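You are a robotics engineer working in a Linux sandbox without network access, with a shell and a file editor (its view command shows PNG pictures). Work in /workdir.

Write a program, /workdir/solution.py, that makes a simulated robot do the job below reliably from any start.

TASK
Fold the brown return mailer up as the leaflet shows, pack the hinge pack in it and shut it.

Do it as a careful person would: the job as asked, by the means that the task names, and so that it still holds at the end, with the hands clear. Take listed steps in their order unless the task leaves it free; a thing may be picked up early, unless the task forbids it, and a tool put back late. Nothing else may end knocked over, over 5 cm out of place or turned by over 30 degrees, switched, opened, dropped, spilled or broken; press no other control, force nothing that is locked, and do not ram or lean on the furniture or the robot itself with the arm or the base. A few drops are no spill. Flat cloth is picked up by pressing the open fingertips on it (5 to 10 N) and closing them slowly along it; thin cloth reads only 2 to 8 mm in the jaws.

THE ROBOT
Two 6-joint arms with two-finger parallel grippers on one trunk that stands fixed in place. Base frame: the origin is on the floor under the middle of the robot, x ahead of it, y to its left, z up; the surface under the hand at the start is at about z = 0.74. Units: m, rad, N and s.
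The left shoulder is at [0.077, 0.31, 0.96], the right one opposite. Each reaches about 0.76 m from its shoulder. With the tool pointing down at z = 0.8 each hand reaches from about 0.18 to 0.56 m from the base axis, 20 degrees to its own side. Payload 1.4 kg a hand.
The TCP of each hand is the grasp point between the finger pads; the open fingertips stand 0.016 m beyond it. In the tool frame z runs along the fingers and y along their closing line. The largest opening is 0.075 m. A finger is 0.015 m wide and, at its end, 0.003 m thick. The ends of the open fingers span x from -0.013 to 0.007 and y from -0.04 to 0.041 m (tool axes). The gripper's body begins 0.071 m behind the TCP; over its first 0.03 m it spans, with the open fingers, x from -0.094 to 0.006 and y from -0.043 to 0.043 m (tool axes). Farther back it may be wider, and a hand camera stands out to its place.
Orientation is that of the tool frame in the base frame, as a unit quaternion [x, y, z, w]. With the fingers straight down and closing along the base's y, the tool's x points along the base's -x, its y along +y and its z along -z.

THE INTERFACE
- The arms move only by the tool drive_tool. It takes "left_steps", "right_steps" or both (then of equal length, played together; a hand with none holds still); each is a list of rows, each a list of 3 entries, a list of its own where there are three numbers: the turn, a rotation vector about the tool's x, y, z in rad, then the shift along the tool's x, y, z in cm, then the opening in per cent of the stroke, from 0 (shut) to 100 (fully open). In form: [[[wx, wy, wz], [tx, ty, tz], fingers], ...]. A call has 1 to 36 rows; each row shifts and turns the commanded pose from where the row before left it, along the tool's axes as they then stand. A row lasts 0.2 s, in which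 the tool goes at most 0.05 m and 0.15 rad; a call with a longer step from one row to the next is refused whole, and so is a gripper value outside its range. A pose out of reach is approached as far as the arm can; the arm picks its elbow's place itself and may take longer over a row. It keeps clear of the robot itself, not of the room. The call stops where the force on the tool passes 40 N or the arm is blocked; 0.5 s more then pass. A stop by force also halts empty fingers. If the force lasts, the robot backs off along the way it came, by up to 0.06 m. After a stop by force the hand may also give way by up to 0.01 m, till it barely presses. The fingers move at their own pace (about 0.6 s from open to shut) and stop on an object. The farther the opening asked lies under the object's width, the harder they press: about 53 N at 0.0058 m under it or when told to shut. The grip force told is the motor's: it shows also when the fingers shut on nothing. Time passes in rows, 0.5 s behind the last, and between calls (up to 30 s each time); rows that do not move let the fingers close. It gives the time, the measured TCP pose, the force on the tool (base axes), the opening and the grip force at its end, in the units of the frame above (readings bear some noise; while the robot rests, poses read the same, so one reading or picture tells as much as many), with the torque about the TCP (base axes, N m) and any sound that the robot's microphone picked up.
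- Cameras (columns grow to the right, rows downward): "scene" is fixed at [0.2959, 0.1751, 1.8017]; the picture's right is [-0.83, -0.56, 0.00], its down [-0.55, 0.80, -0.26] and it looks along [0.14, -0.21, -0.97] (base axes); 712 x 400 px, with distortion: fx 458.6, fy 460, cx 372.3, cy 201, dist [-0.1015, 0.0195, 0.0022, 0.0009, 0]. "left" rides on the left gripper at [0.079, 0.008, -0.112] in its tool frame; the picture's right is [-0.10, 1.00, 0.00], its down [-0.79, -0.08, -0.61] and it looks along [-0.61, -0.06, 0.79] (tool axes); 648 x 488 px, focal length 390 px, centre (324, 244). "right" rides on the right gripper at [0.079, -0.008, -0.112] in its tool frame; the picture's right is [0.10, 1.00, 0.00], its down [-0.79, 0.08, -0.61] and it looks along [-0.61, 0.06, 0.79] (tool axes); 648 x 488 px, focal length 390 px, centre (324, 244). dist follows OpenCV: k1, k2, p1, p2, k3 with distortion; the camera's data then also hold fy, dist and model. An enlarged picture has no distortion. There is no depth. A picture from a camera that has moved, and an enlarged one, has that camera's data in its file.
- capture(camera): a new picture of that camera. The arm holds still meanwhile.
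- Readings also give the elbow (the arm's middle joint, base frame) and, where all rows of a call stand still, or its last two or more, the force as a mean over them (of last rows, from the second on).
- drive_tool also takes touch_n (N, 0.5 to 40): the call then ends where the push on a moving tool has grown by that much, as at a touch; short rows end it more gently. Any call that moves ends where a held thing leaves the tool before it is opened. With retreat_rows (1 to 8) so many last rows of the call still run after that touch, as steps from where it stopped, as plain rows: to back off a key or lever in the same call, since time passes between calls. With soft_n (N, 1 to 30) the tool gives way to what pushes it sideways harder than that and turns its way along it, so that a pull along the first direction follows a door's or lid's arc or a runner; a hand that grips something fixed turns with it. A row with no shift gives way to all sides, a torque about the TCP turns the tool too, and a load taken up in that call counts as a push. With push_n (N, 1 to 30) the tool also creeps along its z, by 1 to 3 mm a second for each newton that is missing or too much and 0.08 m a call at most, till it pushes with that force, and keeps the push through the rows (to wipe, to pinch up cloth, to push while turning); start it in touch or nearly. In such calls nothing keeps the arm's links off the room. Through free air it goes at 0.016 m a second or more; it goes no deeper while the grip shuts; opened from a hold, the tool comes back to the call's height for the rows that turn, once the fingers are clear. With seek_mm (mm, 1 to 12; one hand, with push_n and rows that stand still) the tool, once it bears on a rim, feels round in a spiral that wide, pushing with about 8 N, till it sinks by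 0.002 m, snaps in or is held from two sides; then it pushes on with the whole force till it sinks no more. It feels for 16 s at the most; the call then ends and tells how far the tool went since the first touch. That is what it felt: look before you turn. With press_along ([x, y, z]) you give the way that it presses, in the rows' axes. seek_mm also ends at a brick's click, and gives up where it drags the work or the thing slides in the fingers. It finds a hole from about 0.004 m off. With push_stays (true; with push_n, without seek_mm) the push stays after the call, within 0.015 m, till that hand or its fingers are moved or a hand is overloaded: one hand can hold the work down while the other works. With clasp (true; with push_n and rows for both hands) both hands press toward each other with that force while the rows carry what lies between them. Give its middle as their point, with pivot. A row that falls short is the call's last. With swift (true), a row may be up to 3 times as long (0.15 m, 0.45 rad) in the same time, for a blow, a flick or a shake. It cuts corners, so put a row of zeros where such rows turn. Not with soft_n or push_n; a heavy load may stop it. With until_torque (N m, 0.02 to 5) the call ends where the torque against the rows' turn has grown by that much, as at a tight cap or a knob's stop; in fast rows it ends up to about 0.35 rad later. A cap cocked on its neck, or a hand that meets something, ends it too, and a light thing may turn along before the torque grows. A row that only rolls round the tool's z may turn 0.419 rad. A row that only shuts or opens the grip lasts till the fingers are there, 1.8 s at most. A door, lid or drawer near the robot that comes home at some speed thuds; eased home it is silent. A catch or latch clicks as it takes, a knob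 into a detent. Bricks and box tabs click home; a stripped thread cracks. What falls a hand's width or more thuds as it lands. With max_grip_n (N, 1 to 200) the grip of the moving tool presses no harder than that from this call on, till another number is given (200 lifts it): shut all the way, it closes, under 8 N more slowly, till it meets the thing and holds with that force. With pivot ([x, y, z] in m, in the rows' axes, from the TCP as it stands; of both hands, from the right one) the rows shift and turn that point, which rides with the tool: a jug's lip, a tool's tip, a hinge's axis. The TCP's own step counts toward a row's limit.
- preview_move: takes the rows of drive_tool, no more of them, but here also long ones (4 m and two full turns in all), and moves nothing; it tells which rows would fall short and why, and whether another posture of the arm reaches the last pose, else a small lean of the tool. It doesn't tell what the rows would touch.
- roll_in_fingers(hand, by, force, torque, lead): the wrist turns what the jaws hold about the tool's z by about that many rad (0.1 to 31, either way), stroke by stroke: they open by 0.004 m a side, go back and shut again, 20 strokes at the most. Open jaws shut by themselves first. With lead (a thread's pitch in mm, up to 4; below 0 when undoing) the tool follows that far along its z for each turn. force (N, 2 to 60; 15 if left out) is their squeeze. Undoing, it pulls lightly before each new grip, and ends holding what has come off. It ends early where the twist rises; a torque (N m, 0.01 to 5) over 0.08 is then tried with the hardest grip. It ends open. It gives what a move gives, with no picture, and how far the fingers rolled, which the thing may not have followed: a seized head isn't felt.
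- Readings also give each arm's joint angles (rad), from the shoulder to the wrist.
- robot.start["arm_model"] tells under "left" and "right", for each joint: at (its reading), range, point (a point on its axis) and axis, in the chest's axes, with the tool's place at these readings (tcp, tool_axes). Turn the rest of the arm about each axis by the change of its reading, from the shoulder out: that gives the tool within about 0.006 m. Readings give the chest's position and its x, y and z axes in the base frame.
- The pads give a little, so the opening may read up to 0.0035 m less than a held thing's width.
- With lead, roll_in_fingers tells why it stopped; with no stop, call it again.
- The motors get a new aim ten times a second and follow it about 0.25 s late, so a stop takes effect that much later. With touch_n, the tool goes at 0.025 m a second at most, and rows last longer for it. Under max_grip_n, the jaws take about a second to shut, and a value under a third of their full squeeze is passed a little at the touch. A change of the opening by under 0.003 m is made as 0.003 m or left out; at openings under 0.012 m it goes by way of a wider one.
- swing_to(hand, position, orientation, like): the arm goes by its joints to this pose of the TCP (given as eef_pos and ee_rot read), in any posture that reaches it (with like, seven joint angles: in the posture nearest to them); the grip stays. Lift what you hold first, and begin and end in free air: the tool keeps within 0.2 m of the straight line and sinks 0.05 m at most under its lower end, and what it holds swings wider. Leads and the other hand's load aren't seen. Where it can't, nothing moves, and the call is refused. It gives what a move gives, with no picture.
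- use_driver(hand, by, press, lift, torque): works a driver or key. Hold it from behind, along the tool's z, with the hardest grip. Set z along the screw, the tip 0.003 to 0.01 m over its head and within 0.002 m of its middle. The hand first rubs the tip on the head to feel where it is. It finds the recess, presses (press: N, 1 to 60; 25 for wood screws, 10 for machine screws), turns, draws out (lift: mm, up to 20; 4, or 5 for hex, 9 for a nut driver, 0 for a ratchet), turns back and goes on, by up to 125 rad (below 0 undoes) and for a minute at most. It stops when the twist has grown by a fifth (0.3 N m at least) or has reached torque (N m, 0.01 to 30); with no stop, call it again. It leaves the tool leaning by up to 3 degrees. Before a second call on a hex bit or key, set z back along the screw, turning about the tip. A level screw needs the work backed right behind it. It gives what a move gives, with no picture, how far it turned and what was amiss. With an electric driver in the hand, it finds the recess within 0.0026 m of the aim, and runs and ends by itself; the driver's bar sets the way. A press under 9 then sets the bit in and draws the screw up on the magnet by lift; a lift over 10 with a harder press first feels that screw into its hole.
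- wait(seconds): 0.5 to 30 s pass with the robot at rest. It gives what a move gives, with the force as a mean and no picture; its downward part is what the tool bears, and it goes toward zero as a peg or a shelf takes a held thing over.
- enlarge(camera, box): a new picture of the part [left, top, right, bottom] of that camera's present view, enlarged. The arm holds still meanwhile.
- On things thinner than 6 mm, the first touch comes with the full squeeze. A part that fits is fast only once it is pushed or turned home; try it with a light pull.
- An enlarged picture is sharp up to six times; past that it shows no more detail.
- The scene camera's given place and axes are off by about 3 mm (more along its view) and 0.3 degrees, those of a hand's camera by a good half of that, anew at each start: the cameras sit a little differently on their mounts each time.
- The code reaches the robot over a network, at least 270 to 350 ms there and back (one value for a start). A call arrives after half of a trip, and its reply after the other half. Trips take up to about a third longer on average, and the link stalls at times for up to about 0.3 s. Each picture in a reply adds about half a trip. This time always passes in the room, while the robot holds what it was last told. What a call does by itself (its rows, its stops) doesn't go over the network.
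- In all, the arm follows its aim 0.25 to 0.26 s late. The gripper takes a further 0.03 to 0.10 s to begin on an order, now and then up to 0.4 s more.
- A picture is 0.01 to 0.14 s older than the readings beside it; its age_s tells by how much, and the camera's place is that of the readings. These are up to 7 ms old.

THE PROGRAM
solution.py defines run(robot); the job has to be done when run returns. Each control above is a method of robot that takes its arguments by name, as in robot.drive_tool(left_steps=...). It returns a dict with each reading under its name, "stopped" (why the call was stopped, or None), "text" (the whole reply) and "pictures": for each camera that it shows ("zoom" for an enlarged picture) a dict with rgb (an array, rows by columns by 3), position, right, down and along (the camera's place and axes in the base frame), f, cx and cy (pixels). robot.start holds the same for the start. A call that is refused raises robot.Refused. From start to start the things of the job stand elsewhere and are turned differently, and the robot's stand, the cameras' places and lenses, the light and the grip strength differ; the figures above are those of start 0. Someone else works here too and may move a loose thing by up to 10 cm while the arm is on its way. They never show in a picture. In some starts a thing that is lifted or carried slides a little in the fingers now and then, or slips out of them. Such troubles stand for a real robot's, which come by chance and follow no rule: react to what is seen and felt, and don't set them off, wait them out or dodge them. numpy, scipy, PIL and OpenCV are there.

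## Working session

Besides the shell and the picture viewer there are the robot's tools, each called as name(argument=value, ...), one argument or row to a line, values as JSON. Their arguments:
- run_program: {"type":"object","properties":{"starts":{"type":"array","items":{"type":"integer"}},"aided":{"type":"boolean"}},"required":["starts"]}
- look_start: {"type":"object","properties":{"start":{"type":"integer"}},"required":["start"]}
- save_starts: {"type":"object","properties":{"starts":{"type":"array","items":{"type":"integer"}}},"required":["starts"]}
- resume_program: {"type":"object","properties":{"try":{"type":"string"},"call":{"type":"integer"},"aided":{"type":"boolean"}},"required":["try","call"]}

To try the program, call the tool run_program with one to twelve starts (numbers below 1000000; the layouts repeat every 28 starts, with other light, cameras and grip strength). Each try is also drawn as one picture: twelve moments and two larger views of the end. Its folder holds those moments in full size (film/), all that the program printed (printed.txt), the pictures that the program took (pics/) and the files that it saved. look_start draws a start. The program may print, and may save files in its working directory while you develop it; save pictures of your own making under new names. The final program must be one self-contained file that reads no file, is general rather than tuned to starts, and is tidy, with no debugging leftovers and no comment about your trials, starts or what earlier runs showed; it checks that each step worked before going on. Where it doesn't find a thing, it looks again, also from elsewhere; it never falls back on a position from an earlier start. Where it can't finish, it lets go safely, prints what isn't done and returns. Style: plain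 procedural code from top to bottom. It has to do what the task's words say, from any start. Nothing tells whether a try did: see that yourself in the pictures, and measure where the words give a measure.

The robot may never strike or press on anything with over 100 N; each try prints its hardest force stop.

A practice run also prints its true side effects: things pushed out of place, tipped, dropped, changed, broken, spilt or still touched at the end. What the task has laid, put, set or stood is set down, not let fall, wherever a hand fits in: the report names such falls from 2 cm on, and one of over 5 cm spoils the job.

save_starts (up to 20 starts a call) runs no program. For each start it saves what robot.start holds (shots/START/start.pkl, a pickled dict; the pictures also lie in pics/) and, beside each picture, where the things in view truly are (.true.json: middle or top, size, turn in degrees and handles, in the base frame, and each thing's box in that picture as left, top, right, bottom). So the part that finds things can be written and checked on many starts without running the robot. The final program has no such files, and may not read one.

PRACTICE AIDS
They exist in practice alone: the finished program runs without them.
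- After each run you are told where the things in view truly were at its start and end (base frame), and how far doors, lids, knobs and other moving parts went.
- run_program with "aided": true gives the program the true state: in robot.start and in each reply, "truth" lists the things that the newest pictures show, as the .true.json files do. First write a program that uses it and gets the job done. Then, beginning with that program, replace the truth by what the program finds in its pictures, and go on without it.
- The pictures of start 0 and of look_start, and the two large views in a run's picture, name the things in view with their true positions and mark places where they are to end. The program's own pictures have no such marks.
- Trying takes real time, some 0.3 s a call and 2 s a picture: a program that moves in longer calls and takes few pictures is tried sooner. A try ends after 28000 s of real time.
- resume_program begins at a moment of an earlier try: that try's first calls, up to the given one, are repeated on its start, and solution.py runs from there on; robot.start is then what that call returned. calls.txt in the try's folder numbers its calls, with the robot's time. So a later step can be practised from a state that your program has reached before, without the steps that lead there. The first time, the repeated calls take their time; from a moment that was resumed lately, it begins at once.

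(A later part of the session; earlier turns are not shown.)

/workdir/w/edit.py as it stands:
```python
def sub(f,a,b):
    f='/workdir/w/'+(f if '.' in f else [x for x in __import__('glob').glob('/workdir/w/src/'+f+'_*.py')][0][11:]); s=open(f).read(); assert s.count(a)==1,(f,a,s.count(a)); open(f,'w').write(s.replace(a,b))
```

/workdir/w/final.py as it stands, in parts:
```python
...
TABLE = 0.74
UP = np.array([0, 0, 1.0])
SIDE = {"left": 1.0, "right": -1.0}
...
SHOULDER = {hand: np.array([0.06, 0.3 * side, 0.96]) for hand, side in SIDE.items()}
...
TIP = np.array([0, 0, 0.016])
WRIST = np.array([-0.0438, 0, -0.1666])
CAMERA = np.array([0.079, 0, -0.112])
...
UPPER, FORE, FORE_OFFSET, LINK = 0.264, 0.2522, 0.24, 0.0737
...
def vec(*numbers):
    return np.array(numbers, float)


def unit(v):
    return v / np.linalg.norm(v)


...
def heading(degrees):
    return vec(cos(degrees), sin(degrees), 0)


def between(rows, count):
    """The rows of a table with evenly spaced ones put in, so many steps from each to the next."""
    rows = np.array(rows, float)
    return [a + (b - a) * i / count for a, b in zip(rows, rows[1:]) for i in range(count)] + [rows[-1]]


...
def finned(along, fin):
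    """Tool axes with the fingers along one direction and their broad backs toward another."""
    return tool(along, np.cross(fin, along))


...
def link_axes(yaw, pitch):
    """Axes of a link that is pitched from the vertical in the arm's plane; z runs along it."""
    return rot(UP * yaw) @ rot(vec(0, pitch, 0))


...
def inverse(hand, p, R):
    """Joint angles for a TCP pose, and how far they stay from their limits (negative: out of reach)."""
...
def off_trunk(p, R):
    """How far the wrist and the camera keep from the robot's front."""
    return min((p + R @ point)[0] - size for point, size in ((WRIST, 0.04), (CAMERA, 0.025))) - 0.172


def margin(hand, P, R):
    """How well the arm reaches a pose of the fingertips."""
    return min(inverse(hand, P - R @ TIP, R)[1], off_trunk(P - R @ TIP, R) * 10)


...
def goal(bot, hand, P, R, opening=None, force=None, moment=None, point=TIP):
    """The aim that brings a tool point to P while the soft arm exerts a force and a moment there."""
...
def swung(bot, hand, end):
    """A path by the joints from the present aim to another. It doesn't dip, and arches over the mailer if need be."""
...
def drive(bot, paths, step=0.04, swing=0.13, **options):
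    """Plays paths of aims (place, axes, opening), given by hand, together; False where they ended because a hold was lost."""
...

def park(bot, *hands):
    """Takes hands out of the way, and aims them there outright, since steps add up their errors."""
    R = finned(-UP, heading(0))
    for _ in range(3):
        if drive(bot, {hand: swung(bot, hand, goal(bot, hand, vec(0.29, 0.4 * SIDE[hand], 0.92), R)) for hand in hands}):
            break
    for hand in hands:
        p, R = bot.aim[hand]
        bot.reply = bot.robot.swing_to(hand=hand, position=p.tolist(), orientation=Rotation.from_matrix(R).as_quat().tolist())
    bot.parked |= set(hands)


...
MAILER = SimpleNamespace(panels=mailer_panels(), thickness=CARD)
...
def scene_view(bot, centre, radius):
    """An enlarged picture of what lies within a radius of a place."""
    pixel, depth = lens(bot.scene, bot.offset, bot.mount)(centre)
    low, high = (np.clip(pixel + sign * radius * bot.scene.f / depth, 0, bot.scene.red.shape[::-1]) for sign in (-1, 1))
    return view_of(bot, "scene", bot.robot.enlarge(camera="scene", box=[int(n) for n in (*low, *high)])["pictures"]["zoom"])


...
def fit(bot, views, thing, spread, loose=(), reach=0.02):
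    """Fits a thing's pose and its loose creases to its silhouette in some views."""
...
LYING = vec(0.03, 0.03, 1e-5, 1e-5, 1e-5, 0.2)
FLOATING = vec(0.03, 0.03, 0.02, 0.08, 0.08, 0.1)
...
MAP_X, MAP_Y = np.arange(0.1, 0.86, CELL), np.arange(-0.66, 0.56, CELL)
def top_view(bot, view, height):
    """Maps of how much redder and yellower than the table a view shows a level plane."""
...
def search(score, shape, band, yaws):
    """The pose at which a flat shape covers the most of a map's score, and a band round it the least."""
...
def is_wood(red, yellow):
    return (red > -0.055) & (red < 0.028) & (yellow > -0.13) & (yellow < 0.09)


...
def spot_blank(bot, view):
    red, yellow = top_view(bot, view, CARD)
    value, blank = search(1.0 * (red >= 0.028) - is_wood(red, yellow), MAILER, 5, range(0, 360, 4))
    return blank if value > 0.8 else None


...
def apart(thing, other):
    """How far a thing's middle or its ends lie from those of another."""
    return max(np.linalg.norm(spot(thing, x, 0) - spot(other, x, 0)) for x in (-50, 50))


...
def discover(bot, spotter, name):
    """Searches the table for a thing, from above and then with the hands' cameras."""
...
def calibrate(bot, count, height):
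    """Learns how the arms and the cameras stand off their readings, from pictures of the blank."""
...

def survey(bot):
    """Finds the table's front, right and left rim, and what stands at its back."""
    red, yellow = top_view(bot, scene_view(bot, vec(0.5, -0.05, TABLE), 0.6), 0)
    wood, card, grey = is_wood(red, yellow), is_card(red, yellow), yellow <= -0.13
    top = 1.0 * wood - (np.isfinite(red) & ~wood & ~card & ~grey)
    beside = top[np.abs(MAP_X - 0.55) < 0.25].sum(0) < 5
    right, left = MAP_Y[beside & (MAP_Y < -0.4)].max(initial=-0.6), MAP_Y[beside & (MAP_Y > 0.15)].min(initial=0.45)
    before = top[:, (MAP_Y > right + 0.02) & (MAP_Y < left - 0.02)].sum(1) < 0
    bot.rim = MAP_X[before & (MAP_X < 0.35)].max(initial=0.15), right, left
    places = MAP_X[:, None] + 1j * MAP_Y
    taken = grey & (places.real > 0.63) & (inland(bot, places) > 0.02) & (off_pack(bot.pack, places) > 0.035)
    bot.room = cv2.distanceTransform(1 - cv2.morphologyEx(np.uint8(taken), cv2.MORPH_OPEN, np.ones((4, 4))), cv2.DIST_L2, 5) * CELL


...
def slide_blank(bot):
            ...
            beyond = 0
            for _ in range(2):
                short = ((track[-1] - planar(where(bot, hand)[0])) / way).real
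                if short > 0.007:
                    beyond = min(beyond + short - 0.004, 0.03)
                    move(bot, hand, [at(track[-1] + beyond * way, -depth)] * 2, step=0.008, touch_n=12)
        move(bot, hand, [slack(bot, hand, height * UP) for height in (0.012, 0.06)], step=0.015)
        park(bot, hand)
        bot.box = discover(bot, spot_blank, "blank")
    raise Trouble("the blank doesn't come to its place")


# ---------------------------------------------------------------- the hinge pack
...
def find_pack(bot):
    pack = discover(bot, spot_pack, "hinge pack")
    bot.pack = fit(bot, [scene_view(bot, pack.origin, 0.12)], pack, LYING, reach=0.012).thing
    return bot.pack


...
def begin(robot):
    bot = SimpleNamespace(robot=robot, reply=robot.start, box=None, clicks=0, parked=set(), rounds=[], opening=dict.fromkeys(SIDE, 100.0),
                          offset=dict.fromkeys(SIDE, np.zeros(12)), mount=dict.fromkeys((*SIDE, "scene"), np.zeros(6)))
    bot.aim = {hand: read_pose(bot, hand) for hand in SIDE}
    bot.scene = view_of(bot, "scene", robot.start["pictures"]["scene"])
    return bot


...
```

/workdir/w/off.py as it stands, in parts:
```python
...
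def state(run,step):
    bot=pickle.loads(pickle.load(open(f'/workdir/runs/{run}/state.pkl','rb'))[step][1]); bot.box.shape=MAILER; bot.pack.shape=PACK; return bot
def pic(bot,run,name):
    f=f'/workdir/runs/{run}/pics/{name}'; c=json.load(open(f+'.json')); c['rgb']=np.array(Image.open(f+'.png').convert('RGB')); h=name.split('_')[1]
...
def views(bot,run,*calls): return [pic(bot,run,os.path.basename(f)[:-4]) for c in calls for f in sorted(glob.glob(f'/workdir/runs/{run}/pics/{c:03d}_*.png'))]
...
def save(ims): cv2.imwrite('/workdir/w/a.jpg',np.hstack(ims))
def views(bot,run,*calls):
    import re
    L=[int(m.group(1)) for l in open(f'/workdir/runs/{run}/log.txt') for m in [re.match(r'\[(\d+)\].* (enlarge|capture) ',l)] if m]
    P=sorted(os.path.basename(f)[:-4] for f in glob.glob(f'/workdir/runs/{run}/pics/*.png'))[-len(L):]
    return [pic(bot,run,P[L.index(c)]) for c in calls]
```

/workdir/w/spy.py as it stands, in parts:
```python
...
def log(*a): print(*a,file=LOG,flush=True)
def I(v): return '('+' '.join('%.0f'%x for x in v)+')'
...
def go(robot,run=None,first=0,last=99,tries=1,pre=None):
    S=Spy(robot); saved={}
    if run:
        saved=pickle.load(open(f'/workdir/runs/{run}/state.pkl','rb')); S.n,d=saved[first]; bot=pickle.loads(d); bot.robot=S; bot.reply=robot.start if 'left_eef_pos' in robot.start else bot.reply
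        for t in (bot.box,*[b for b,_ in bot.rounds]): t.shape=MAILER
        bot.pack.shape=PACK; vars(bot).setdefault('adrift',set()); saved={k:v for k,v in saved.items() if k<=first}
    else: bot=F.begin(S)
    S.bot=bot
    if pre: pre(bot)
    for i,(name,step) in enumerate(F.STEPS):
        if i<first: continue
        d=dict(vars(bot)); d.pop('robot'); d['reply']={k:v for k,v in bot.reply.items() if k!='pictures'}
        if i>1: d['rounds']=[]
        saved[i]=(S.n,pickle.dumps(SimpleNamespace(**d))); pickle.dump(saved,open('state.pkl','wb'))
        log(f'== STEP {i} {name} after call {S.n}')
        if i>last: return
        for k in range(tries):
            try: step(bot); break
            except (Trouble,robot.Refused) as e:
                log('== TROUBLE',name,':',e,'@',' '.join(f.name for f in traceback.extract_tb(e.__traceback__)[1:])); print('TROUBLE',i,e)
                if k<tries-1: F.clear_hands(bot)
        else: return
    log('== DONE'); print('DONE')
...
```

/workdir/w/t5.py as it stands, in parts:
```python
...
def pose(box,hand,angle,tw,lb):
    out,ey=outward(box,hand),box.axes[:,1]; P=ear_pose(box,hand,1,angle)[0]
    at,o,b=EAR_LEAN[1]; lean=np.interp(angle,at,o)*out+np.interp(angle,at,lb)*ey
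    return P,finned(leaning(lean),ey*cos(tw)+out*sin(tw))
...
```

```bash
cd /workdir; sed -n '66,275p' w/src/b_see.py
```

```text
# ---------------------------------------------------------------- seeing

def view_of(bot, camera, picture):
    """A picture's redness and yellowness, which tell card, wood and grey apart in any light, and where it was taken from."""
    logs = np.log(cv2.GaussianBlur(picture["rgb"].astype(np.float32), (0, 0), 1.0) + 4)
    view = SimpleNamespace(camera=camera, red=logs[..., 0] - logs[..., 1], yellow=logs[..., 0] - logs[..., 2], light=logs[..., 1],
                           burnt=logs[..., 0] > np.log(255), f=picture["f"], centre=vec(picture["cx"], picture["cy"]), place=vec(*picture["position"]),
                           axes=np.stack([picture["right"], picture["down"], picture["along"]], 1))
    if camera in SIDE:
        p, R = read_pose(bot, camera)
        view.joints, view.place, view.axes = joints(bot, camera), R.T @ (view.place - p), R.T @ view.axes
    return view


def lens(view, offset, mount):
    """A view's calibrated projection: from places to pixels and depths."""
    p, R = true_pose(view.camera, view.joints, offset[view.camera]) if view.camera in SIDE else (np.zeros(3), np.eye(3))
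    place, axes = p + R @ (view.place + mount[view.camera][:3]), R @ rot(mount[view.camera][3:]) @ view.axes

    def project(points):
        seen = (points - place) @ axes
        return view.centre + view.f * seen[..., :2] / np.maximum(seen[..., 2:], 0.01), seen[..., 2]
    return project


def scene_view(bot, centre, radius):
    """An enlarged picture of what lies within a radius of a place."""
    pixel, depth = lens(bot.scene, bot.offset, bot.mount)(centre)
    low, high = (np.clip(pixel + sign * radius * bot.scene.f / depth, 0, bot.scene.red.shape[::-1]) for sign in (-1, 1))
    return view_of(bot, "scene", bot.robot.enlarge(camera="scene", box=[int(n) for n in (*low, *high)])["pictures"]["zoom"])


def hand_view(bot, hand):
    return view_of(bot, hand, bot.robot.capture(camera=hand)["pictures"][hand])


def sampled(image, pixels):
    return map_coordinates(image, [pixels[..., 1] - 0.5, pixels[..., 0] - 0.5], order=1, cval=np.nan)


def main_tint(red, yellow):
    """Redness and yellowness of what most of some pixels show."""
    near = np.abs(yellow - np.nanpercentile(yellow, 55)) < 0.06
    return np.median(red[near]), np.median(yellow[near])


def silhouette(view, project, thing):
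    """The pixels that a thing covers, and each panel's outline as numbers of its corners."""
    mask, outlines, first = np.zeros(view.red.shape, np.uint8), [], 0
    for points in corners(thing).values():
        pixels, depth = project(points)
        if depth.min() > 0.02:
            hull = cv2.convexHull(pixels.astype(np.float32), returnPoints=False)[:, 0]
            cv2.fillConvexPoly(mask, np.int32((pixels[hull] - 0.5) * 16), 1, shift=4)
            outlines.append(first + hull)
        first += len(points)
    return mask, outlines


def likeness(view, mask, shape):
    """For each pixel 1 where it has the shape's colour or the gloom of the box's inside, 0 on the table, and no number on anything else."""
    away = cv2.distanceTransform(1 - mask, cv2.DIST_L2, 3)
    around = (away > 6) & (away < 70)
    if min(around.sum(), mask.sum()) < 100:
        return np.full(mask.shape, np.nan)
    red, yellow = main_tint(view.red[around], view.yellow[around])
    if shape is PACK:
        return np.clip((yellow - view.yellow) / 0.2, 0, 1)
    if view.burnt[around].mean() > 0.3:
        red, yellow = main_tint(view.red[mask > 0], view.yellow[mask > 0]) - vec(0.06, 0.1)
    foreign = ((view.yellow < yellow - 0.12) & ~view.burnt) | ((cv2.blur(view.red, (5, 5)) > red + 0.125) & (away > 8))
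    gloom = np.maximum(0, np.percentile(view.light[around], 80) - view.light - 0.7)
    return np.where(cv2.dilate(np.uint8(foreign), np.ones((5, 5))), np.nan, np.clip((view.red - red) / 0.056 + 2 * gloom, -0.3, 1.5))


def find_edges(view, project, thing, reach):
    """Looks for the thing's silhouette within some metres of where it should be; shadows and the floor may veil it."""
    mask, outlines = silhouette(view, project, thing)
    points = np.concatenate(list(corners(thing).values()))
    pixels, depth = project(points)
    samples = [(a, b, t) for hull in outlines for a, b in zip(hull, np.roll(hull, -1))
               for count in [int(min(np.linalg.norm(points[b] - points[a]) / 0.005, np.linalg.norm(pixels[b] - pixels[a]) / 4))]
               for t in (np.arange(count) + 0.5) / max(count, 1)]
    a, b, t = (np.array(column) for column in zip(*samples or [(0, 1, 0.5)]))
    at, deep = project(points[a] + (points[b] - points[a]) * t[:, None])
    normal = (pixels[b] - pixels[a])[:, ::-1] * vec(1, -1)
    normal /= np.linalg.norm(normal, axis=1, keepdims=True)
    across = lambda image, steps: sampled(image, at[:, None] + steps[:, None] * normal[:, None])
    free = across(mask.astype(np.float32), vec(1.5, 3, 6)).sum(1) < 0.3
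    span = max(3, int(reach * view.f / max(np.median(deep), 0.1)))
    steps = np.arange(-span - 4, span + 4.1, 0.5)
    profile = across(likeness(view, mask, thing.shape), steps)
    drop = sum(profile[:, 8 - k:len(steps) - 8 - k] - profile[:, 8 + k:len(steps) - 8 + k] for k in (2, 4, 6, 8)) / 4
    best = (np.nan_to_num(drop) - 0.15 * np.abs(steps[8:-8]) / span).argmax(1)
    hit = free & (np.nan_to_num(drop[np.arange(len(best)), best]) > 0.4)
    in_sight = free & np.isfinite(drop[:, 2 * span])
    veiled = in_sight & ~hit & (profile[:, 2 * span + 8:].min(1) > 0.5)
    return SimpleNamespace(a=a[hit], b=b[hit], t=t[hit, None], normal=normal[hit], pixels=(at + steps[8:-8][best, None] * normal)[hit],
                           expected=in_sight.sum() - 0.6 * veiled.sum())


def misfit(project, points, edges):
    """How many pixels a thing's outline lies off the edges that were found."""
    pixels = project(points[edges.a] + (points[edges.b] - points[edges.a]) * edges.t)[0]
    return ((pixels - edges.pixels) * edges.normal).sum(1)


def solve(residuals, x, spread, scale):
    """Robust least squares over numbers that are expected near zero; gives them and their uncertainty."""
    for _ in range(5):
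        r = residuals(x)
        J = np.stack([residuals(x + step) - r for step in np.diag(spread) * 0.01], 1) * 100
        weight = 0.15 / (1 + (r / scale) ** 2)
        covariance = np.linalg.inv(J.T * weight @ J + np.eye(len(x)))
        x = x - spread * (covariance @ (J.T @ (weight * r) + x / spread))
    return x, spread * np.sqrt(np.diag(covariance))


def fit(bot, views, thing, spread, loose=(), reach=0.02):
    """Fits a thing's pose and its loose creases to its silhouette in some views."""
    lenses = [lens(view, bot.offset, bot.mount) for view in views]
    change = np.zeros(len(spread))

    def residuals(change):
        points = np.concatenate(list(corners(nudged(thing, change, loose)).values()))
        return np.concatenate([misfit(project, points, found) for project, found in zip(lenses, edges)])

    for near in np.geomspace(reach, 0.003, 5):
        edges = [find_edges(view, project, nudged(thing, change, loose), near) for view, project in zip(views, lenses)]
        change, doubt = solve(residuals, change, spread, near * 350)
    agreeing = (np.abs(residuals(change)) < 4).sum()
    return SimpleNamespace(thing=nudged(thing, change, loose), doubt=doubt, edges=edges, agreeing=agreeing,
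                           share=agreeing / max(sum(found.expected for found in edges), 1))


def roughly(bot, views, thing, loose, far):
    """Shifts, turns and bends a thing, from near or far, till it covers the most of what has its colour."""
    lenses = [lens(view, bot.offset, bot.mount) for view in views]
    masks = lambda trial: [silhouette(view, project, trial)[0] for view, project in zip(views, lenses)]
    scores = [np.nan_to_num(np.clip(likeness(view, mask, thing.shape), 0, 1) - 0.5) for view, mask in zip(views, masks(thing))]
    covered = lambda trial: sum(score[mask > 0].sum() / score.size for score, mask in zip(scores, masks(trial)))
    if far:
        thing = max((nudged(thing, vec(x, y, 0, 0, 0, 10 * yaw)) for x, y, yaw in product(np.linspace(-0.1, 0.1, 9), repeat=3)), key=covered)
    steps = [step for step in np.diag(np.r_[0.004, 0.004, 0, 0, 0, 0.03, [4] * len(loose)]) if step.any()]
    for size in (4, 2, 1):
        for _ in range(25):
            best = max((nudged(thing, sign * size * step, loose) for step in steps for sign in (-1, 1)), key=covered)
            if covered(best) < covered(thing) + size * 5e-5:
                break
            thing = best
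    return thing


LYING = vec(0.03, 0.03, 1e-5, 1e-5, 1e-5, 0.2)
FLOATING = vec(0.03, 0.03, 0.02, 0.08, 0.08, 0.1)
CELL = 0.004
MAP_X, MAP_Y = np.arange(0.1, 0.86, CELL), np.arange(-0.66, 0.56, CELL)


def top_view(bot, view, height):
    """Maps of how much redder and yellower than the table a view shows a level plane."""
    places = np.stack(np.broadcast_arrays(MAP_X[:, None], MAP_Y, TABLE + height), -1)
    pixels, depth = lens(view, bot.offset, bot.mount)(places)
    red, yellow = (np.where(depth > 0.02, sampled(image, pixels), np.nan) for image in (view.red, view.yellow))
    middle = (np.abs(places[..., 0] - 0.52) < 0.2) & (np.abs(places[..., 1] + 0.12) < 0.35)
    tint = main_tint(red[middle], yellow[middle])
    return red - tint[0], yellow - tint[1]


def search(score, shape, band, yaws):
    """The pose at which a flat shape covers the most of a map's score, and a band round it the least."""
    half = int(np.abs([panel[3][i] for panel in shape.panels.values() for i in range(len(panel[3]))]).max() / 1000 / CELL * 1.15) + band
    padded, best = np.pad(np.float32(score), half), (-np.inf, None)
    for yaw in yaws:
        inside = np.zeros((2 * half + 1,) * 2, np.uint8)
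        for points in corners(placed(shape, 0, 0, yaw)).values():
            cv2.fillConvexPoly(inside, cv2.convexHull(np.int32(np.round(points[:, 1::-1] / CELL) + half)), 1)
        around = cv2.dilate(inside, np.ones((2 * band + 1,) * 2)) - inside
        _, value, _, (j, i) = cv2.minMaxLoc(cv2.matchTemplate(padded, np.float32(inside / inside.sum() - around / around.sum()), cv2.TM_CCORR))
        if value > best[0]:
            best = value, placed(shape, MAP_X[i], MAP_Y[j], yaw)
    return best


def is_wood(red, yellow):
    return (red > -0.055) & (red < 0.028) & (yellow > -0.13) & (yellow < 0.09)


def is_card(red, yellow):
    return (red >= 0.028) & (red < 0.09) & (yellow > 0.04)


def spot_blank(bot, view):
    red, yellow = top_view(bot, view, CARD)
    value, blank = search(1.0 * (red >= 0.028) - is_wood(red, yellow), MAILER, 5, range(0, 360, 4))
    return blank if value > 0.8 else None


def spot_pack(bot, view):
    """The pack is a patch of white with a blue stripe, with the table all round it."""
    red, yellow = top_view(bot, view, PACK.thickness * 0.8)
    blue = cv2.boxFilter(np.float32(yellow < -0.42), -1, (21, 21))
    score = np.where(yellow < -0.12, np.where(blue > 0.02, 1.0, 0.3), np.isnan(yellow) * 0.3)
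    value, pack = search(score, PACK, 5, range(0, 180, 6))
    return pack if value > 0.55 else None
```

```bash
cd /workdir; w/S 089_start109 74 91 | cut -c1-140; python3 -c "
import cv2,numpy as np
a=[cv2.imread('runs/089_start109/fit_%s.jpg'%n) for n in ('76','86')]
cv2.imwrite('w/a.jpg',np.hstack(a))"
```

```text
  PACK at 683 110 y91 err -4.5 1.6 y0.3 sh0.46
  SEEN at 462 -247 y-78 err -1.0 0.3 y0.5 sh0.99 n129 // 
[77] slide_blank r(183 68 16) f(21 45 1) c2 g0  |463 -245 y-78 P681,115,753,y-88,t0
[78] slide_blank r(183 68 4) f(13 28 -2) c5 g0  |463 -245 y-78 P681,115,753,y-88,t0
[79] slide_blank r(143 -94 3) f(-3 -6 -3) c4 g0  |411 -209 742 y-110 P681,115,753,y-88,t0
[80] slide_blank r(134 -111 3) f(-2 -4 -3) c5 g0  |407 -203 742 y-114 P681,115,753,y-88,t0
[81] slide_blank r(132 -115 3) f(-2 -4 -3) c5 g0  |406 -202 742 y-115 P681,115,753,y-88,t0
[82] slide_blank r(129 -115 60) f(0 -2 2) c5 g0  |405 -200 742 y-116 P681,115,753,y-88,t0
[83] park r(117 -200 177) f(-3 -0 1) c2 g0  |405 -200 742 y-116 P681,115,753,y-88,t0
  weak fit sh0.48 n50 [2.6 1.6]
  weak fit sh0.47 n49 [2.7 1.6]
[87] park l(361 278 181) f(3 3 -2) c0 g0  |405 -200 742 y-116 P681,115,753,y-88,t0
  weak fit sh0.48 n50 [2.6 1.6]
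  weak fit sh0.47 n49 [2.7 1.6]
[89] park r(-62 957 178) f(0 -1 1) c1 g0  |405 -200 742 y-116 P681,115,753,y-88,t0
  weak fit sh0.48 n50 [2.6 1.6]
  weak fit sh0.47 n49 [2.7 1.6]
== TROUBLE lay the blank ready : the mailer doesn't look as it should @ make_ready slide_blank wrapped_ look
```

View /workdir/w/a.jpg

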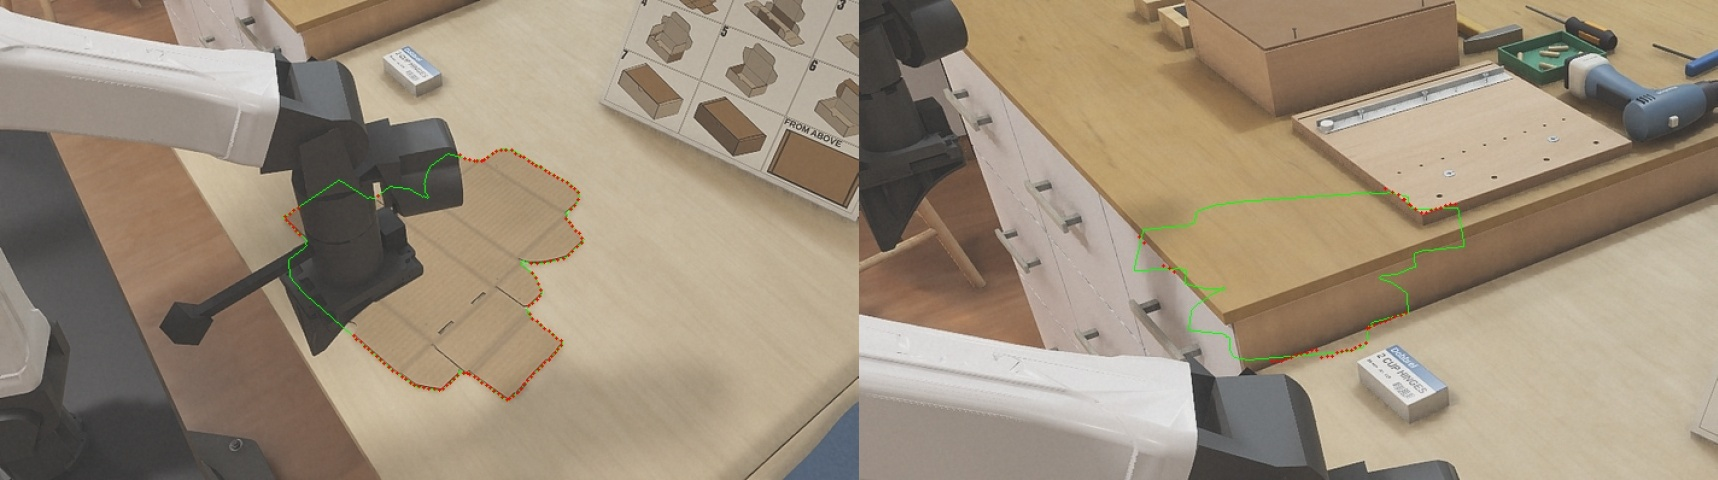

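```bash
cd /workdir; python3 - <<'E'
import json,glob,re,numpy as np
C={}
for f in glob.glob('runs/*/pics/000_scene.json')+glob.glob('shots/*/pics/*scene.json'):
    if 'true' in f: continue
    n=int(re.search(r'(?:start|shots/)(\d+)',f).group(1)); c=json.load(open(f)); C[n]=c['position']
P=np.array(list(C.values())); print(len(C)); np.save('w/cams.npy',P)
print(' '.join('%d:(%.2f %.2f %.2f)'%(n,*p) for n,p in sorted(C.items(),key=lambda x:x[1][1])[::3]))
print(C[109],C[81],C[25] if 25 in C else '')
E
grep -n "park(bot\|parked" w/src/*.py | wc -l
```

```text
75
13:(0.49 -1.11 1.66) 69:(0.36 -0.29 1.80) 81:(0.37 -0.19 1.82) 35:(0.47 -0.13 1.89) 26:(0.44 -0.07 1.73) 95:(0.28 -0.04 1.91) 39:(0.29 -0.00 1.91) 59:(0.22 0.01 1.84) 70:(0.21 0.02 1.87) 23:(0.25 0.05 1.81) 104:(0.25 0.09 1.69) 25:(0.21 0.11 1.87) 36:(0.31 0.12 1.80) 9:(0.41 0.13 1.83) 92:(0.38 0.15 1.81) 44:(0.54 0.17 1.85) 0:(0.30 0.18 1.80) 75:(0.23 0.22 1.81) 18:(0.28 0.24 1.85) 68:(0.40 0.26 1.83) 65:(0.22 0.29 1.77) 4:(0.35 0.31 1.86) 73:(-0.02 0.35 1.69) 16:(0.54 0.42 1.80) 83:(0.53 0.45 1.79)
[0.205, -0.7956, 1.5108] [0.3651, -0.1929, 1.8205] [0.209, 0.1076, 1.8692]
24
```

save_starts(
  starts=[200,201,202,203,204,205,206,207,208,209,210,211,212,213,214,215,216,217,218,219],
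)

```text
shots/200: start.pkl, pics/000_scene.true.json, pics/000_right.true.json, pics/000_left.true.json
shots/201: start.pkl, pics/000_scene.true.json, pics/000_right.true.json, pics/000_left.true.json
shots/202: start.pkl, pics/000_scene.true.json, pics/000_right.true.json, pics/000_left.true.json
shots/203: start.pkl, pics/000_scene.true.json, pics/000_right.true.json, pics/000_left.true.json
shots/204: start.pkl, pics/000_scene.true.json, pics/000_right.true.json, pics/000_left.true.json
shots/205: start.pkl, pics/000_scene.true.json, pics/000_right.true.json, pics/000_left.true.json
shots/206: start.pkl, pics/000_scene.true.json, pics/000_right.true.json, pics/000_left.true.json
shots/207: start.pkl, pics/000_scene.true.json, pics/000_right.true.json, pics/000_left.true.json
shots/208: start.pkl, pics/000_scene.true.json, pics/000_right.true.json, pics/000_left.true.json
shots/209: start.pkl, pics/000_scene.true.json, pics/000_right.true.json, pics/000_left.true.json
shots/210: start.pkl, pics/000_scene.true.json, pics/000_right.true.json, pics/000_left.true.json
shots/211: start.pkl, pics/000_scene.true.json, pics/000_right.true.json, pics/000_left.true.json
shots/212: start.pkl, pics/000_scene.true.json, pics/000_right.true.json, pics/000_left.true.json
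shots/213: start.pkl, pics/000_scene.true.json, pics/000_right.true.json, pics/000_left.true.json
shots/214: start.pkl, pics/000_scene.true.json, pics/000_right.true.json, pics/000_left.true.json
shots/215: start.pkl, pics/000_scene.true.json, pics/000_right.true.json, pics/000_left.true.json
shots/216: start.pkl, pics/000_scene.true.json, pics/000_right.true.json, pics/000_left.true.json
shots/217: start.pkl, pics/000_scene.true.json, pics/000_right.true.json, pics/000_left.true.json
shots/218: start.pkl, pics/000_scene.true.json, pics/000_right.true.json, pics/000_left.true.json
shots/219: start.pkl, pics/000_scene.true.json, pics/000_right.true.json, pics/000_left.true.json
```

save_starts(
  starts=[220,221,222,223,224,225,226,227,228,229,230,231,232,233,234,235,236,237,238,239],
)

```text
shots/220: start.pkl, pics/000_scene.true.json, pics/000_right.true.json, pics/000_left.true.json
shots/221: start.pkl, pics/000_scene.true.json, pics/000_right.true.json, pics/000_left.true.json
shots/222: start.pkl, pics/000_scene.true.json, pics/000_right.true.json, pics/000_left.true.json
shots/223: start.pkl, pics/000_scene.true.json, pics/000_right.true.json, pics/000_left.true.json
shots/224: start.pkl, pics/000_scene.true.json, pics/000_right.true.json, pics/000_left.true.json
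shots/225: start.pkl, pics/000_scene.true.json, pics/000_right.true.json, pics/000_left.true.json
shots/226: start.pkl, pics/000_scene.true.json, pics/000_right.true.json, pics/000_left.true.json
shots/227: start.pkl, pics/000_scene.true.json, pics/000_right.true.json, pics/000_left.true.json
shots/228: start.pkl, pics/000_scene.true.json, pics/000_right.true.json, pics/000_left.true.json
shots/229: start.pkl, pics/000_scene.true.json, pics/000_right.true.json, pics/000_left.true.json
shots/230: start.pkl, pics/000_scene.true.json, pics/000_right.true.json, pics/000_left.true.json
shots/231: start.pkl, pics/000_scene.true.json, pics/000_right.true.json, pics/000_left.true.json
shots/232: start.pkl, pics/000_scene.true.json, pics/000_right.true.json, pics/000_left.true.json
shots/233: start.pkl, pics/000_scene.true.json, pics/000_right.true.json, pics/000_left.true.json
shots/234: start.pkl, pics/000_scene.true.json, pics/000_right.true.json, pics/000_left.true.json
shots/235: start.pkl, pics/000_scene.true.json, pics/000_right.true.json, pics/000_left.true.json
shots/236: start.pkl, pics/000_scene.true.json, pics/000_right.true.json, pics/000_left.true.json
shots/237: start.pkl, pics/000_scene.true.json, pics/000_right.true.json, pics/000_left.true.json
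shots/238: start.pkl, pics/000_scene.true.json, pics/000_right.true.json, pics/000_left.true.json
shots/239: start.pkl, pics/000_scene.true.json, pics/000_right.true.json, pics/000_left.true.json
```

```bash
cd /workdir; python3 - <<'E'
import json,glob,re,numpy as np,pickle
C={}
for f in glob.glob('runs/*/pics/000_scene.json')+glob.glob('shots/*/pics/*scene.json'):
    if 'true' in f: continue
    n=int(re.search(r'(?:start|shots/)(\d+)',f).group(1)); c=json.load(open(f)); C[n]=c['position']
pickle.dump(C,open('w/cams.pkl','wb'))
P=np.array(list(C.values())); print(len(C))
print(' '.join('%d:(%.2f %.2f %.2f)'%(n,*p) for n,p in sorted(C.items(),key=lambda x:x[1][1]) if p[1]<-0.25 or p[1]>0.47 or p[2]<1.62 or p[0]<0.1 or p[0]>0.65))
E
```

```text
115
207:(0.24 -1.16 1.65) 13:(0.49 -1.11 1.66) 238:(0.45 -0.87 1.41) 201:(0.38 -0.84 1.81) 109:(0.20 -0.80 1.51) 234:(0.41 -0.66 1.51) 7:(0.49 -0.37 1.84) 202:(0.31 -0.29 1.83) 69:(0.36 -0.29 1.80) 22:(0.37 -0.28 1.89) 209:(0.37 -0.28 1.80) 17:(0.02 0.00 2.19) 73:(-0.02 0.35 1.69) 10:(0.01 0.47 1.69) 76:(0.46 0.47 1.78) 206:(-0.28 0.49 1.42)
```

```bash
cd /workdir; python3 -c "
import cv2,numpy as np
a=[cv2.resize(cv2.imread('shots/%d/pics/000_scene.png'%n),(560,330)) for n in (207,238,234,206)]
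cv2.imwrite('w/a.jpg',np.vstack([np.hstack(a[:2]),np.hstack(a[2:])]))"
```

```text
(no output)
```

View /workdir/w/a.jpg

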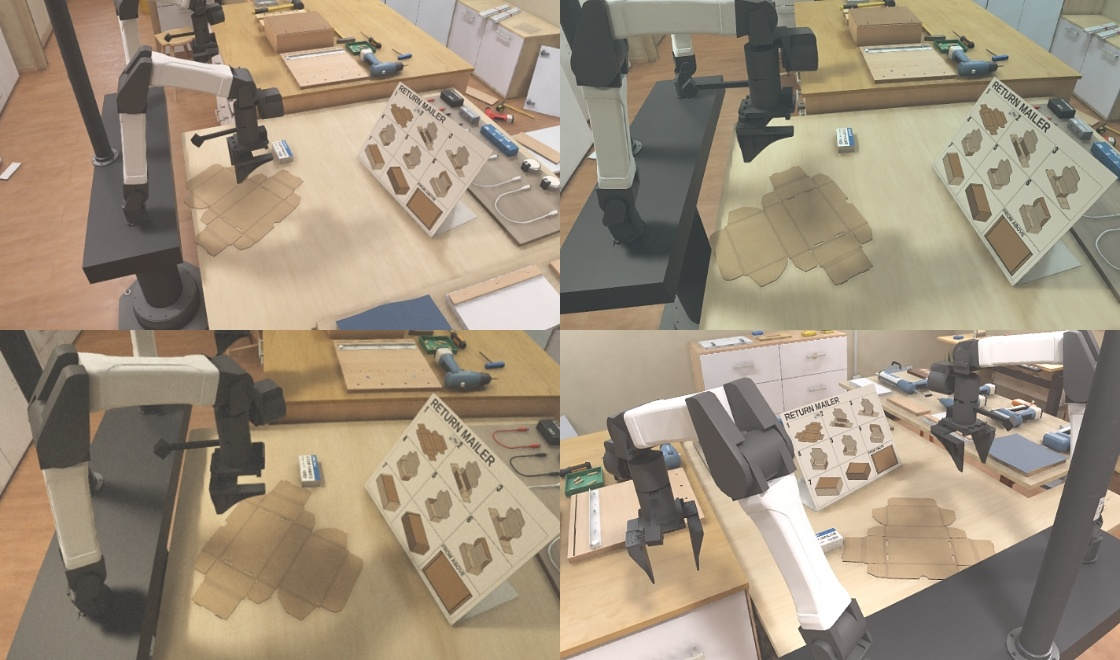

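```bash
cd /workdir/w; python3 - <<'E'
from edit import sub
sub('a','''    """How far the wrist and the camera keep from the robot's front."""
    return min((p + R @ point)[0] - size for point, size in ((WRIST, 0.04), (CAMERA, 0.025))) - 0.172''','''    """How far the wrist and the camera keep from the robot's front or flank."""
    return min(max(x - 0.172, abs(y) - 0.48) - size for point, size in ((WRIST, 0.04), (CAMERA, 0.025)) for x, y, _ in [p + R @ point])''')
sub('a','''def park(bot, *hands):
    """Takes hands out of the way, and aims them there outright, since steps add up their errors."""
    R = finned(-UP, heading(0))
    for _ in range(3):
        if drive(bot, {hand: swung(bot, hand, goal(bot, hand, vec(0.29, 0.4 * SIDE[hand], 0.92), R)) for hand in hands}):
''','''def hidden(hand, P, R, eye):
    """How much of the working area an arm hides from a place."""
    q = inverse(hand, P - R @ TIP, R)[0]
    elbow = SHOULDER[hand] + UPPER * link_axes(-SIDE[hand] * q[0], q[1])[:, 2]
    arm = np.array(between([SHOULDER[hand], elbow, *(P + (point - TIP) @ R.T for point in (WRIST * 1.45, TIP, CAMERA))], 6)) - eye
    rays = np.array([unit(vec(x, y, TABLE) - eye) for x, y in product(np.arange(0.28, 0.69, 0.04), np.arange(-0.34, 0.25, 0.04))])
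    return (np.linalg.norm(np.cross(rays[:, None], arm), axis=2).min(1) < 0.05).mean()


def parking(hand, eye):
    """A pose beside the work in which the arm hides little of it."""
    poses = [(vec(0.29, 0.4 * SIDE[hand], 0.92), finned(-UP, heading(0)))]
    poses += [(SHOULDER[hand] + radius * heading(way * SIDE[hand]) - 0.02 * UP, finned(-UP, heading(way * SIDE[hand])))
              for way, radius in product((45, 60, 75, 90), (0.3, 0.35, 0.4))]
    return min((pose for pose in poses if margin(hand, *pose) > 0),
               key=lambda pose: hidden(hand, *pose, eye) + 0.2 * np.linalg.norm(pose[0] - poses[0][0]))


def park(bot, *hands):
    """Takes hands out of the way, and aims them there outright, since steps add up their errors."""
    for _ in range(3):
        if drive(bot, {hand: swung(bot, hand, goal(bot, hand, *bot.parking[hand])) for hand in hands}):
''')
sub('g','''    return bot
''','''    bot.parking = {hand: parking(hand, bot.scene.place) for hand in SIDE}
    return bot
''')
sub('g','''box=None, clicks=0, parked=set(), rounds=[], opening=dict.fromkeys(SIDE, 100.0),
                          offset''','''box=None, rim=(0.15, -0.6, 0.45), clicks=0, parked=set(), rounds=[],
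                          opening=dict.fromkeys(SIDE, 100.0), offset''')
sub('g','''np.zeros(12)), mount=''','''np.zeros(12)),
                          mount=''')
sub('b','''    value, blank = search(1.0 * (red >= 0.028) - is_wood(red, yellow), MAILER, 5, range(0, 360, 4))
    return blank if value > 0.8 else None
''','''    value, blank = search((1.0 * (red >= 0.028) - is_wood(red, yellow)) * (MAP_Y < bot.rim[2]), MAILER, 5, range(0, 360, 4))
    found = fit(bot, [view], blank, LYING if view.camera == "scene" else FLOATING)
    return blank if value > 0.6 and found.share > 0.65 and found.agreeing > 50 else None
''')
sub('c','''def survey(bot):
    """Finds the table's front, right and left rim, and what stands at its back."""
    red, yellow = top_view(bot, scene_view(bot, vec(0.5, -0.05, TABLE), 0.6), 0)
''','''def survey(bot):
    """Finds the table's front, right and left rim; gives a map of what is grey on it."""
    red, yellow = top_view(bot, scene_view(bot, vec(0.5, -0.05, TABLE), 0.6), 0)
''')
sub('c','''.sum(1) < 0
    bot.rim = MAP_X[before & (MAP_X < 0.35)].max(initial=0.15), right, left
    places = MAP_X[:, None] + 1j * MAP_Y
    taken = grey & (places.real''','''.sum(1) < 5
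    bot.rim = MAP_X[before & (MAP_X < 0.31)].max(initial=0.15), right, left
    return grey


def map_room(bot):
    """Maps how far each place lies from what stands at the back of the table."""
    places = MAP_X[:, None] + 1j * MAP_Y
    taken = survey(bot) & (places.real''')
sub('g','''    bot.box = discover(bot, spot_blank, "blank")
    calibrate(bot, 6, 0.08)
    find_pack(bot)
    survey(bot)''','''    survey(bot)
    bot.box = discover(bot, spot_blank, "blank")
    calibrate(bot, 6, 0.08)
    find_pack(bot)
    map_room(bot)''')
sub('spy.py',"vars(bot).setdefault('adrift',set())","vars(bot).setdefault('parking',{h:parking(h,bot.scene.place) for h in SIDE})")
E
./sol "tries=4"
cat > /tmp/t1.py <<'E'
import sys; sys.path.insert(0,'/workdir/w')
from off import *
C=pickle.load(open('/workdir/w/cams.pkl','rb'))
for h in SIDE:
    d=(vec(0.29, 0.4 * SIDE[h], 0.92), finned(-UP, heading(0))); print(h,'default margin %.2f'%margin(h,*d), 'mean hidden %.3f'%np.mean([hidden(h,*d,np.array(e)) for e in C.values()]))
    for n,e in C.items():
        e=np.array(e); p=parking(h,e)
        if np.linalg.norm(p[0]-d[0])>0.001 or hidden(h,*d,e)>0.08: print(' ',n,np.round(e,2),'%.2f -> %.2f'%(hidden(h,*d,e),hidden(h,*p,e)),np.round(p[0],2))
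E
python3 /tmp/t1.py; cat bench.py | head -40
```

```text
left default margin 0.14 mean hidden 0.005
  10 [0.01 0.47 1.69] 0.13 -> 0.01 [0.31 0.55 0.94]
  206 [-0.28  0.49  1.42] 0.39 -> 0.05 [0.06 0.7  0.94]
right default margin 0.14 mean hidden 0.013
  109 [ 0.2  -0.8   1.51] 0.61 -> 0.00 [ 0.14 -0.59  0.94]
  207 [ 0.24 -1.16  1.65] 0.31 -> 0.00 [ 0.14 -0.59  0.94]
  13 [ 0.49 -1.11  1.66] 0.10 -> 0.00 [ 0.27 -0.51  0.94]
  201 [ 0.38 -0.84  1.81] 0.18 -> 0.00 [ 0.24 -0.6   0.94]
  234 [ 0.41 -0.66  1.51] 0.17 -> 0.01 [ 0.27 -0.51  0.94]
  238 [ 0.45 -0.87  1.41] 0.08 -> 0.00 [ 0.27 -0.51  0.94]
import dry as D
from dry import *
def balls(h,p,R):
    q=inverse(h,p,R)[0]; s=SIDE[h]; f=-link_axes(-s*q[0],q[1]+q[2]+q[3])[:,0]; w=p+R@WRIST
    B=np.array([(0,0,-0.05,.03),(0,0,-0.085,.04),(-0.06,.03,-0.085,.02),(-0.06,-.03,-0.085,.02),(-0.0438,0,-0.12,.032),(*CAMERA,.028),(*WRIST,.03)])
    return np.r_[np.c_[p+B[:,:3]@R.T,B[:,3]],[np.r_[w+f*t,.03] for t in (0.02,0.04,0.06)]]
POSES=[]
def d3(bot,paths,**o):
    n=who()
    for h,path in paths.items():
        for p,R,op in path: POSES.append((n[0] if n[0] not in('park',) else 'park',h,balls(h,p,R)))
    D.drive2(bot,paths,**o)
F.drive=d3
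def clear(B,bx,by,bz=0.815):
    d=np.maximum(np.c_[bx-B[:,0],by-B[:,1],B[:,2]-bz],0); return (np.linalg.norm(d,axis=1)-B[:,3]).min()
def report(benches=((.40,.255),(.45,.255),(.5,.255),(.40,.30),(.45,.30),(.40,.35),(.40,.40))):
    T={}
    for n,h,B in POSES:
        if h=='left': T[n]=np.minimum(T.get(n,9),[clear(B,*b) for b in benches])
    for n,v in T.items():
        if v.min()<0.025: print(n,(v*1000).round().astype(int))
    T={}
    for n,h,B in POSES:
        if h=='right': T[n]=np.minimum(T.get(n,9),[(np.linalg.norm(np.maximum(np.c_[B[:,1]-y,B[:,2]-z],0),axis=1)-B[:,3]).min() for y,z in((-.46,.80),(-.46,.86),(-.46,.95))])
    for n,v in T.items():
        if v.min()<0.03: print('R',n,(v*1000).round().astype(int))
if __name__=='__main__':
    dry(); report()
def worst(name,h,f):
    L=[(f(B),i,B) for i,(n,hh,B) in enumerate(POSES) if n==name and hh==h]; i0=L[0][1]
    for c,i,B in sorted(L,key=lambda l:l[0].min())[:3]: k=c.argmin(); print(' ',name,i-i0,'ball',k,(B[k]*1000).round(),round(c.min()*1000))
left=lambda B:np.linalg.norm(np.maximum(np.c_[.4-B[:,0],.255-B[:,1],B[:,2]-.815],0),axis=1)-B[:,3]
right=lambda B:np.linalg.norm(np.maximum(np.c_[B[:,1]+.46,B[:,2]-.8],0),axis=1)-B[:,3]
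```

```bash
cat > /tmp/t1.py <<'E'
import sys; sys.path.insert(0,'/workdir/w')
from off import *
import re
seen=set(); out=[]
for d in sorted(glob.glob('/workdir/runs/0[78]*'))[::-1]:
    run=os.path.basename(d)
    try: t=open(d+'/log.txt').read(); bot=state(run,1)
    except Exception: continue
    if 'STEP 0' not in t or run[4:] in seen: continue
    seen.add(run[4:]); old=bot.rim; box=bot.box
    bot.mount=dict.fromkeys(bot.mount,np.zeros(6))
    n1=int(re.search(r'\[(\d+)\] survey',t).group(1)); calls=[int(x) for x in re.findall(r'\[(\d+)\] discover<(?:find_things|slide_blank) enlarge',t)]
    v=views(bot,run,n1)[0]; F.scene_view=lambda *a:v; F.survey(bot)
    r=[F.spot_blank(bot,w) for w in views(bot,run,*calls)]
    out.append('%s %s%s %s%s'%(run[9:],I(np.array(old)*100),I(np.array(bot.rim)*100) if np.abs(np.array(old)-bot.rim).max()>0.012 else '',''.join('.' if x else 'X' for x in r),'' if r[0] and apart(r[0],box)<0.015 else ' BAD'))
print(' | '.join(out))
E
cd /workdir; timeout 570 python3 /tmp/t1.py
```

```text
96 (29 -60 23) ........ | 124 (30 -60 24) ........ | 109 (30 -60 25)(30 -60 26) .. | 104 (24 -47 45) ..... | 95 (20 -60 25) ....... | 92 (15 -60 25) ..... | 86 (19 -60 30) ........ | 108 (20 -48 44)(19 -47 44) .... | 101 (20 -60 24) ..... | 83 (24 -52 37) ..... | 82 (20 -60 28) ..... | 81 (30 -60 24) ..... | 78 (24 -52 39) ..... | 77 (19 -60 29) ... | 76 (25 -47 44) ...... | 75 (19 -52 38) .... | 74 (25 -53 40) ...... | 73 (20 -60 24) ..... | 71 (19 -53 38) ....... | 70 (19 -60 30) ... | 68 (30 -60 24) ....... | 67 (21 -60 25) ....... | 69 (25 -58 34) .... | 65 (24 -48 44) .... | 62 (19 -47 44) ....... | 61 (24 -48 44) ...... | 59 (19 -52 40)(20 -52 39) .... | 56 (15 -53 40) ..... | 72 (30 -60 30) ...... | 64 (15 -60 25) ..... | 63 (30 -58 34) .... | 44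 (30 -60 29) ....... | 41 (25 -57 34) ................................................................................. | 38 (15 -57 34) ... | 36 (15 -60 24) .... | 35 (31 -58 34)(29 -58 35) .... BAD | 8 (15 -60 24) ...... | 4 (30 -57 34) ...... | 2 (19 -60 30) .......... | 0 (15 -52 39) .... | 1 (24 -58 35) ....
```

```bash
cd /workdir; ls w w/src; wc -l w/src/*.py; cat w/sol; cat solution.py
```

```text
w:
G
H
L
S
T
__pycache__
a.jpg
all.jpg
bench.py
cal24.pkl
cal52.pkl
calfit.py
cams.npy
cams.pkl
clear.py
core.py
dev.py
dry.py
dv.py
e0.png
e1.png
edge.py
edit.py
final.py
fitc.py
fitk.py
folds.py
good_084.py
kin.py
lib.py
lid.py
log.txt
looks.py
m.jpg
m.png
mk
model.py
mont.py
off.py
packsim.py
poses.pkl
probe.py
pushing.py
rims.pkl
rims.py
sheet0.png
sheet12.png
sheet24.png
shots.py
sol
spy.py
src
steps.py
t.py
t0.py
t1.py
t10.py
t11.py
t2.py
t3.py
t4.py
t5.py
t6.py
t7.py
t8.py
t9.py
top.png
topv.py
trunk.pkl
z.png

w/src:
a_base.py
b_see.py
c_find.py
d_push.py
e_fold.py
f_lid.py
g_run.py
  354 w/src/a_base.py
  273 w/src/b_see.py
  156 w/src/c_find.py
  257 w/src/d_push.py
  377 w/src/e_fold.py
  164 w/src/f_lid.py
   75 w/src/g_run.py
 1656 total
#!/bin/bash
/workdir/w/mk; cat > /workdir/solution.py <<X
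import sys; sys.path.insert(0,'/workdir/w')
from spy import *
def run(robot): go(robot,$1)
X
import sys; sys.path.insert(0,'/workdir/w')
from spy import *
def run(robot): go(robot,tries=4)
```

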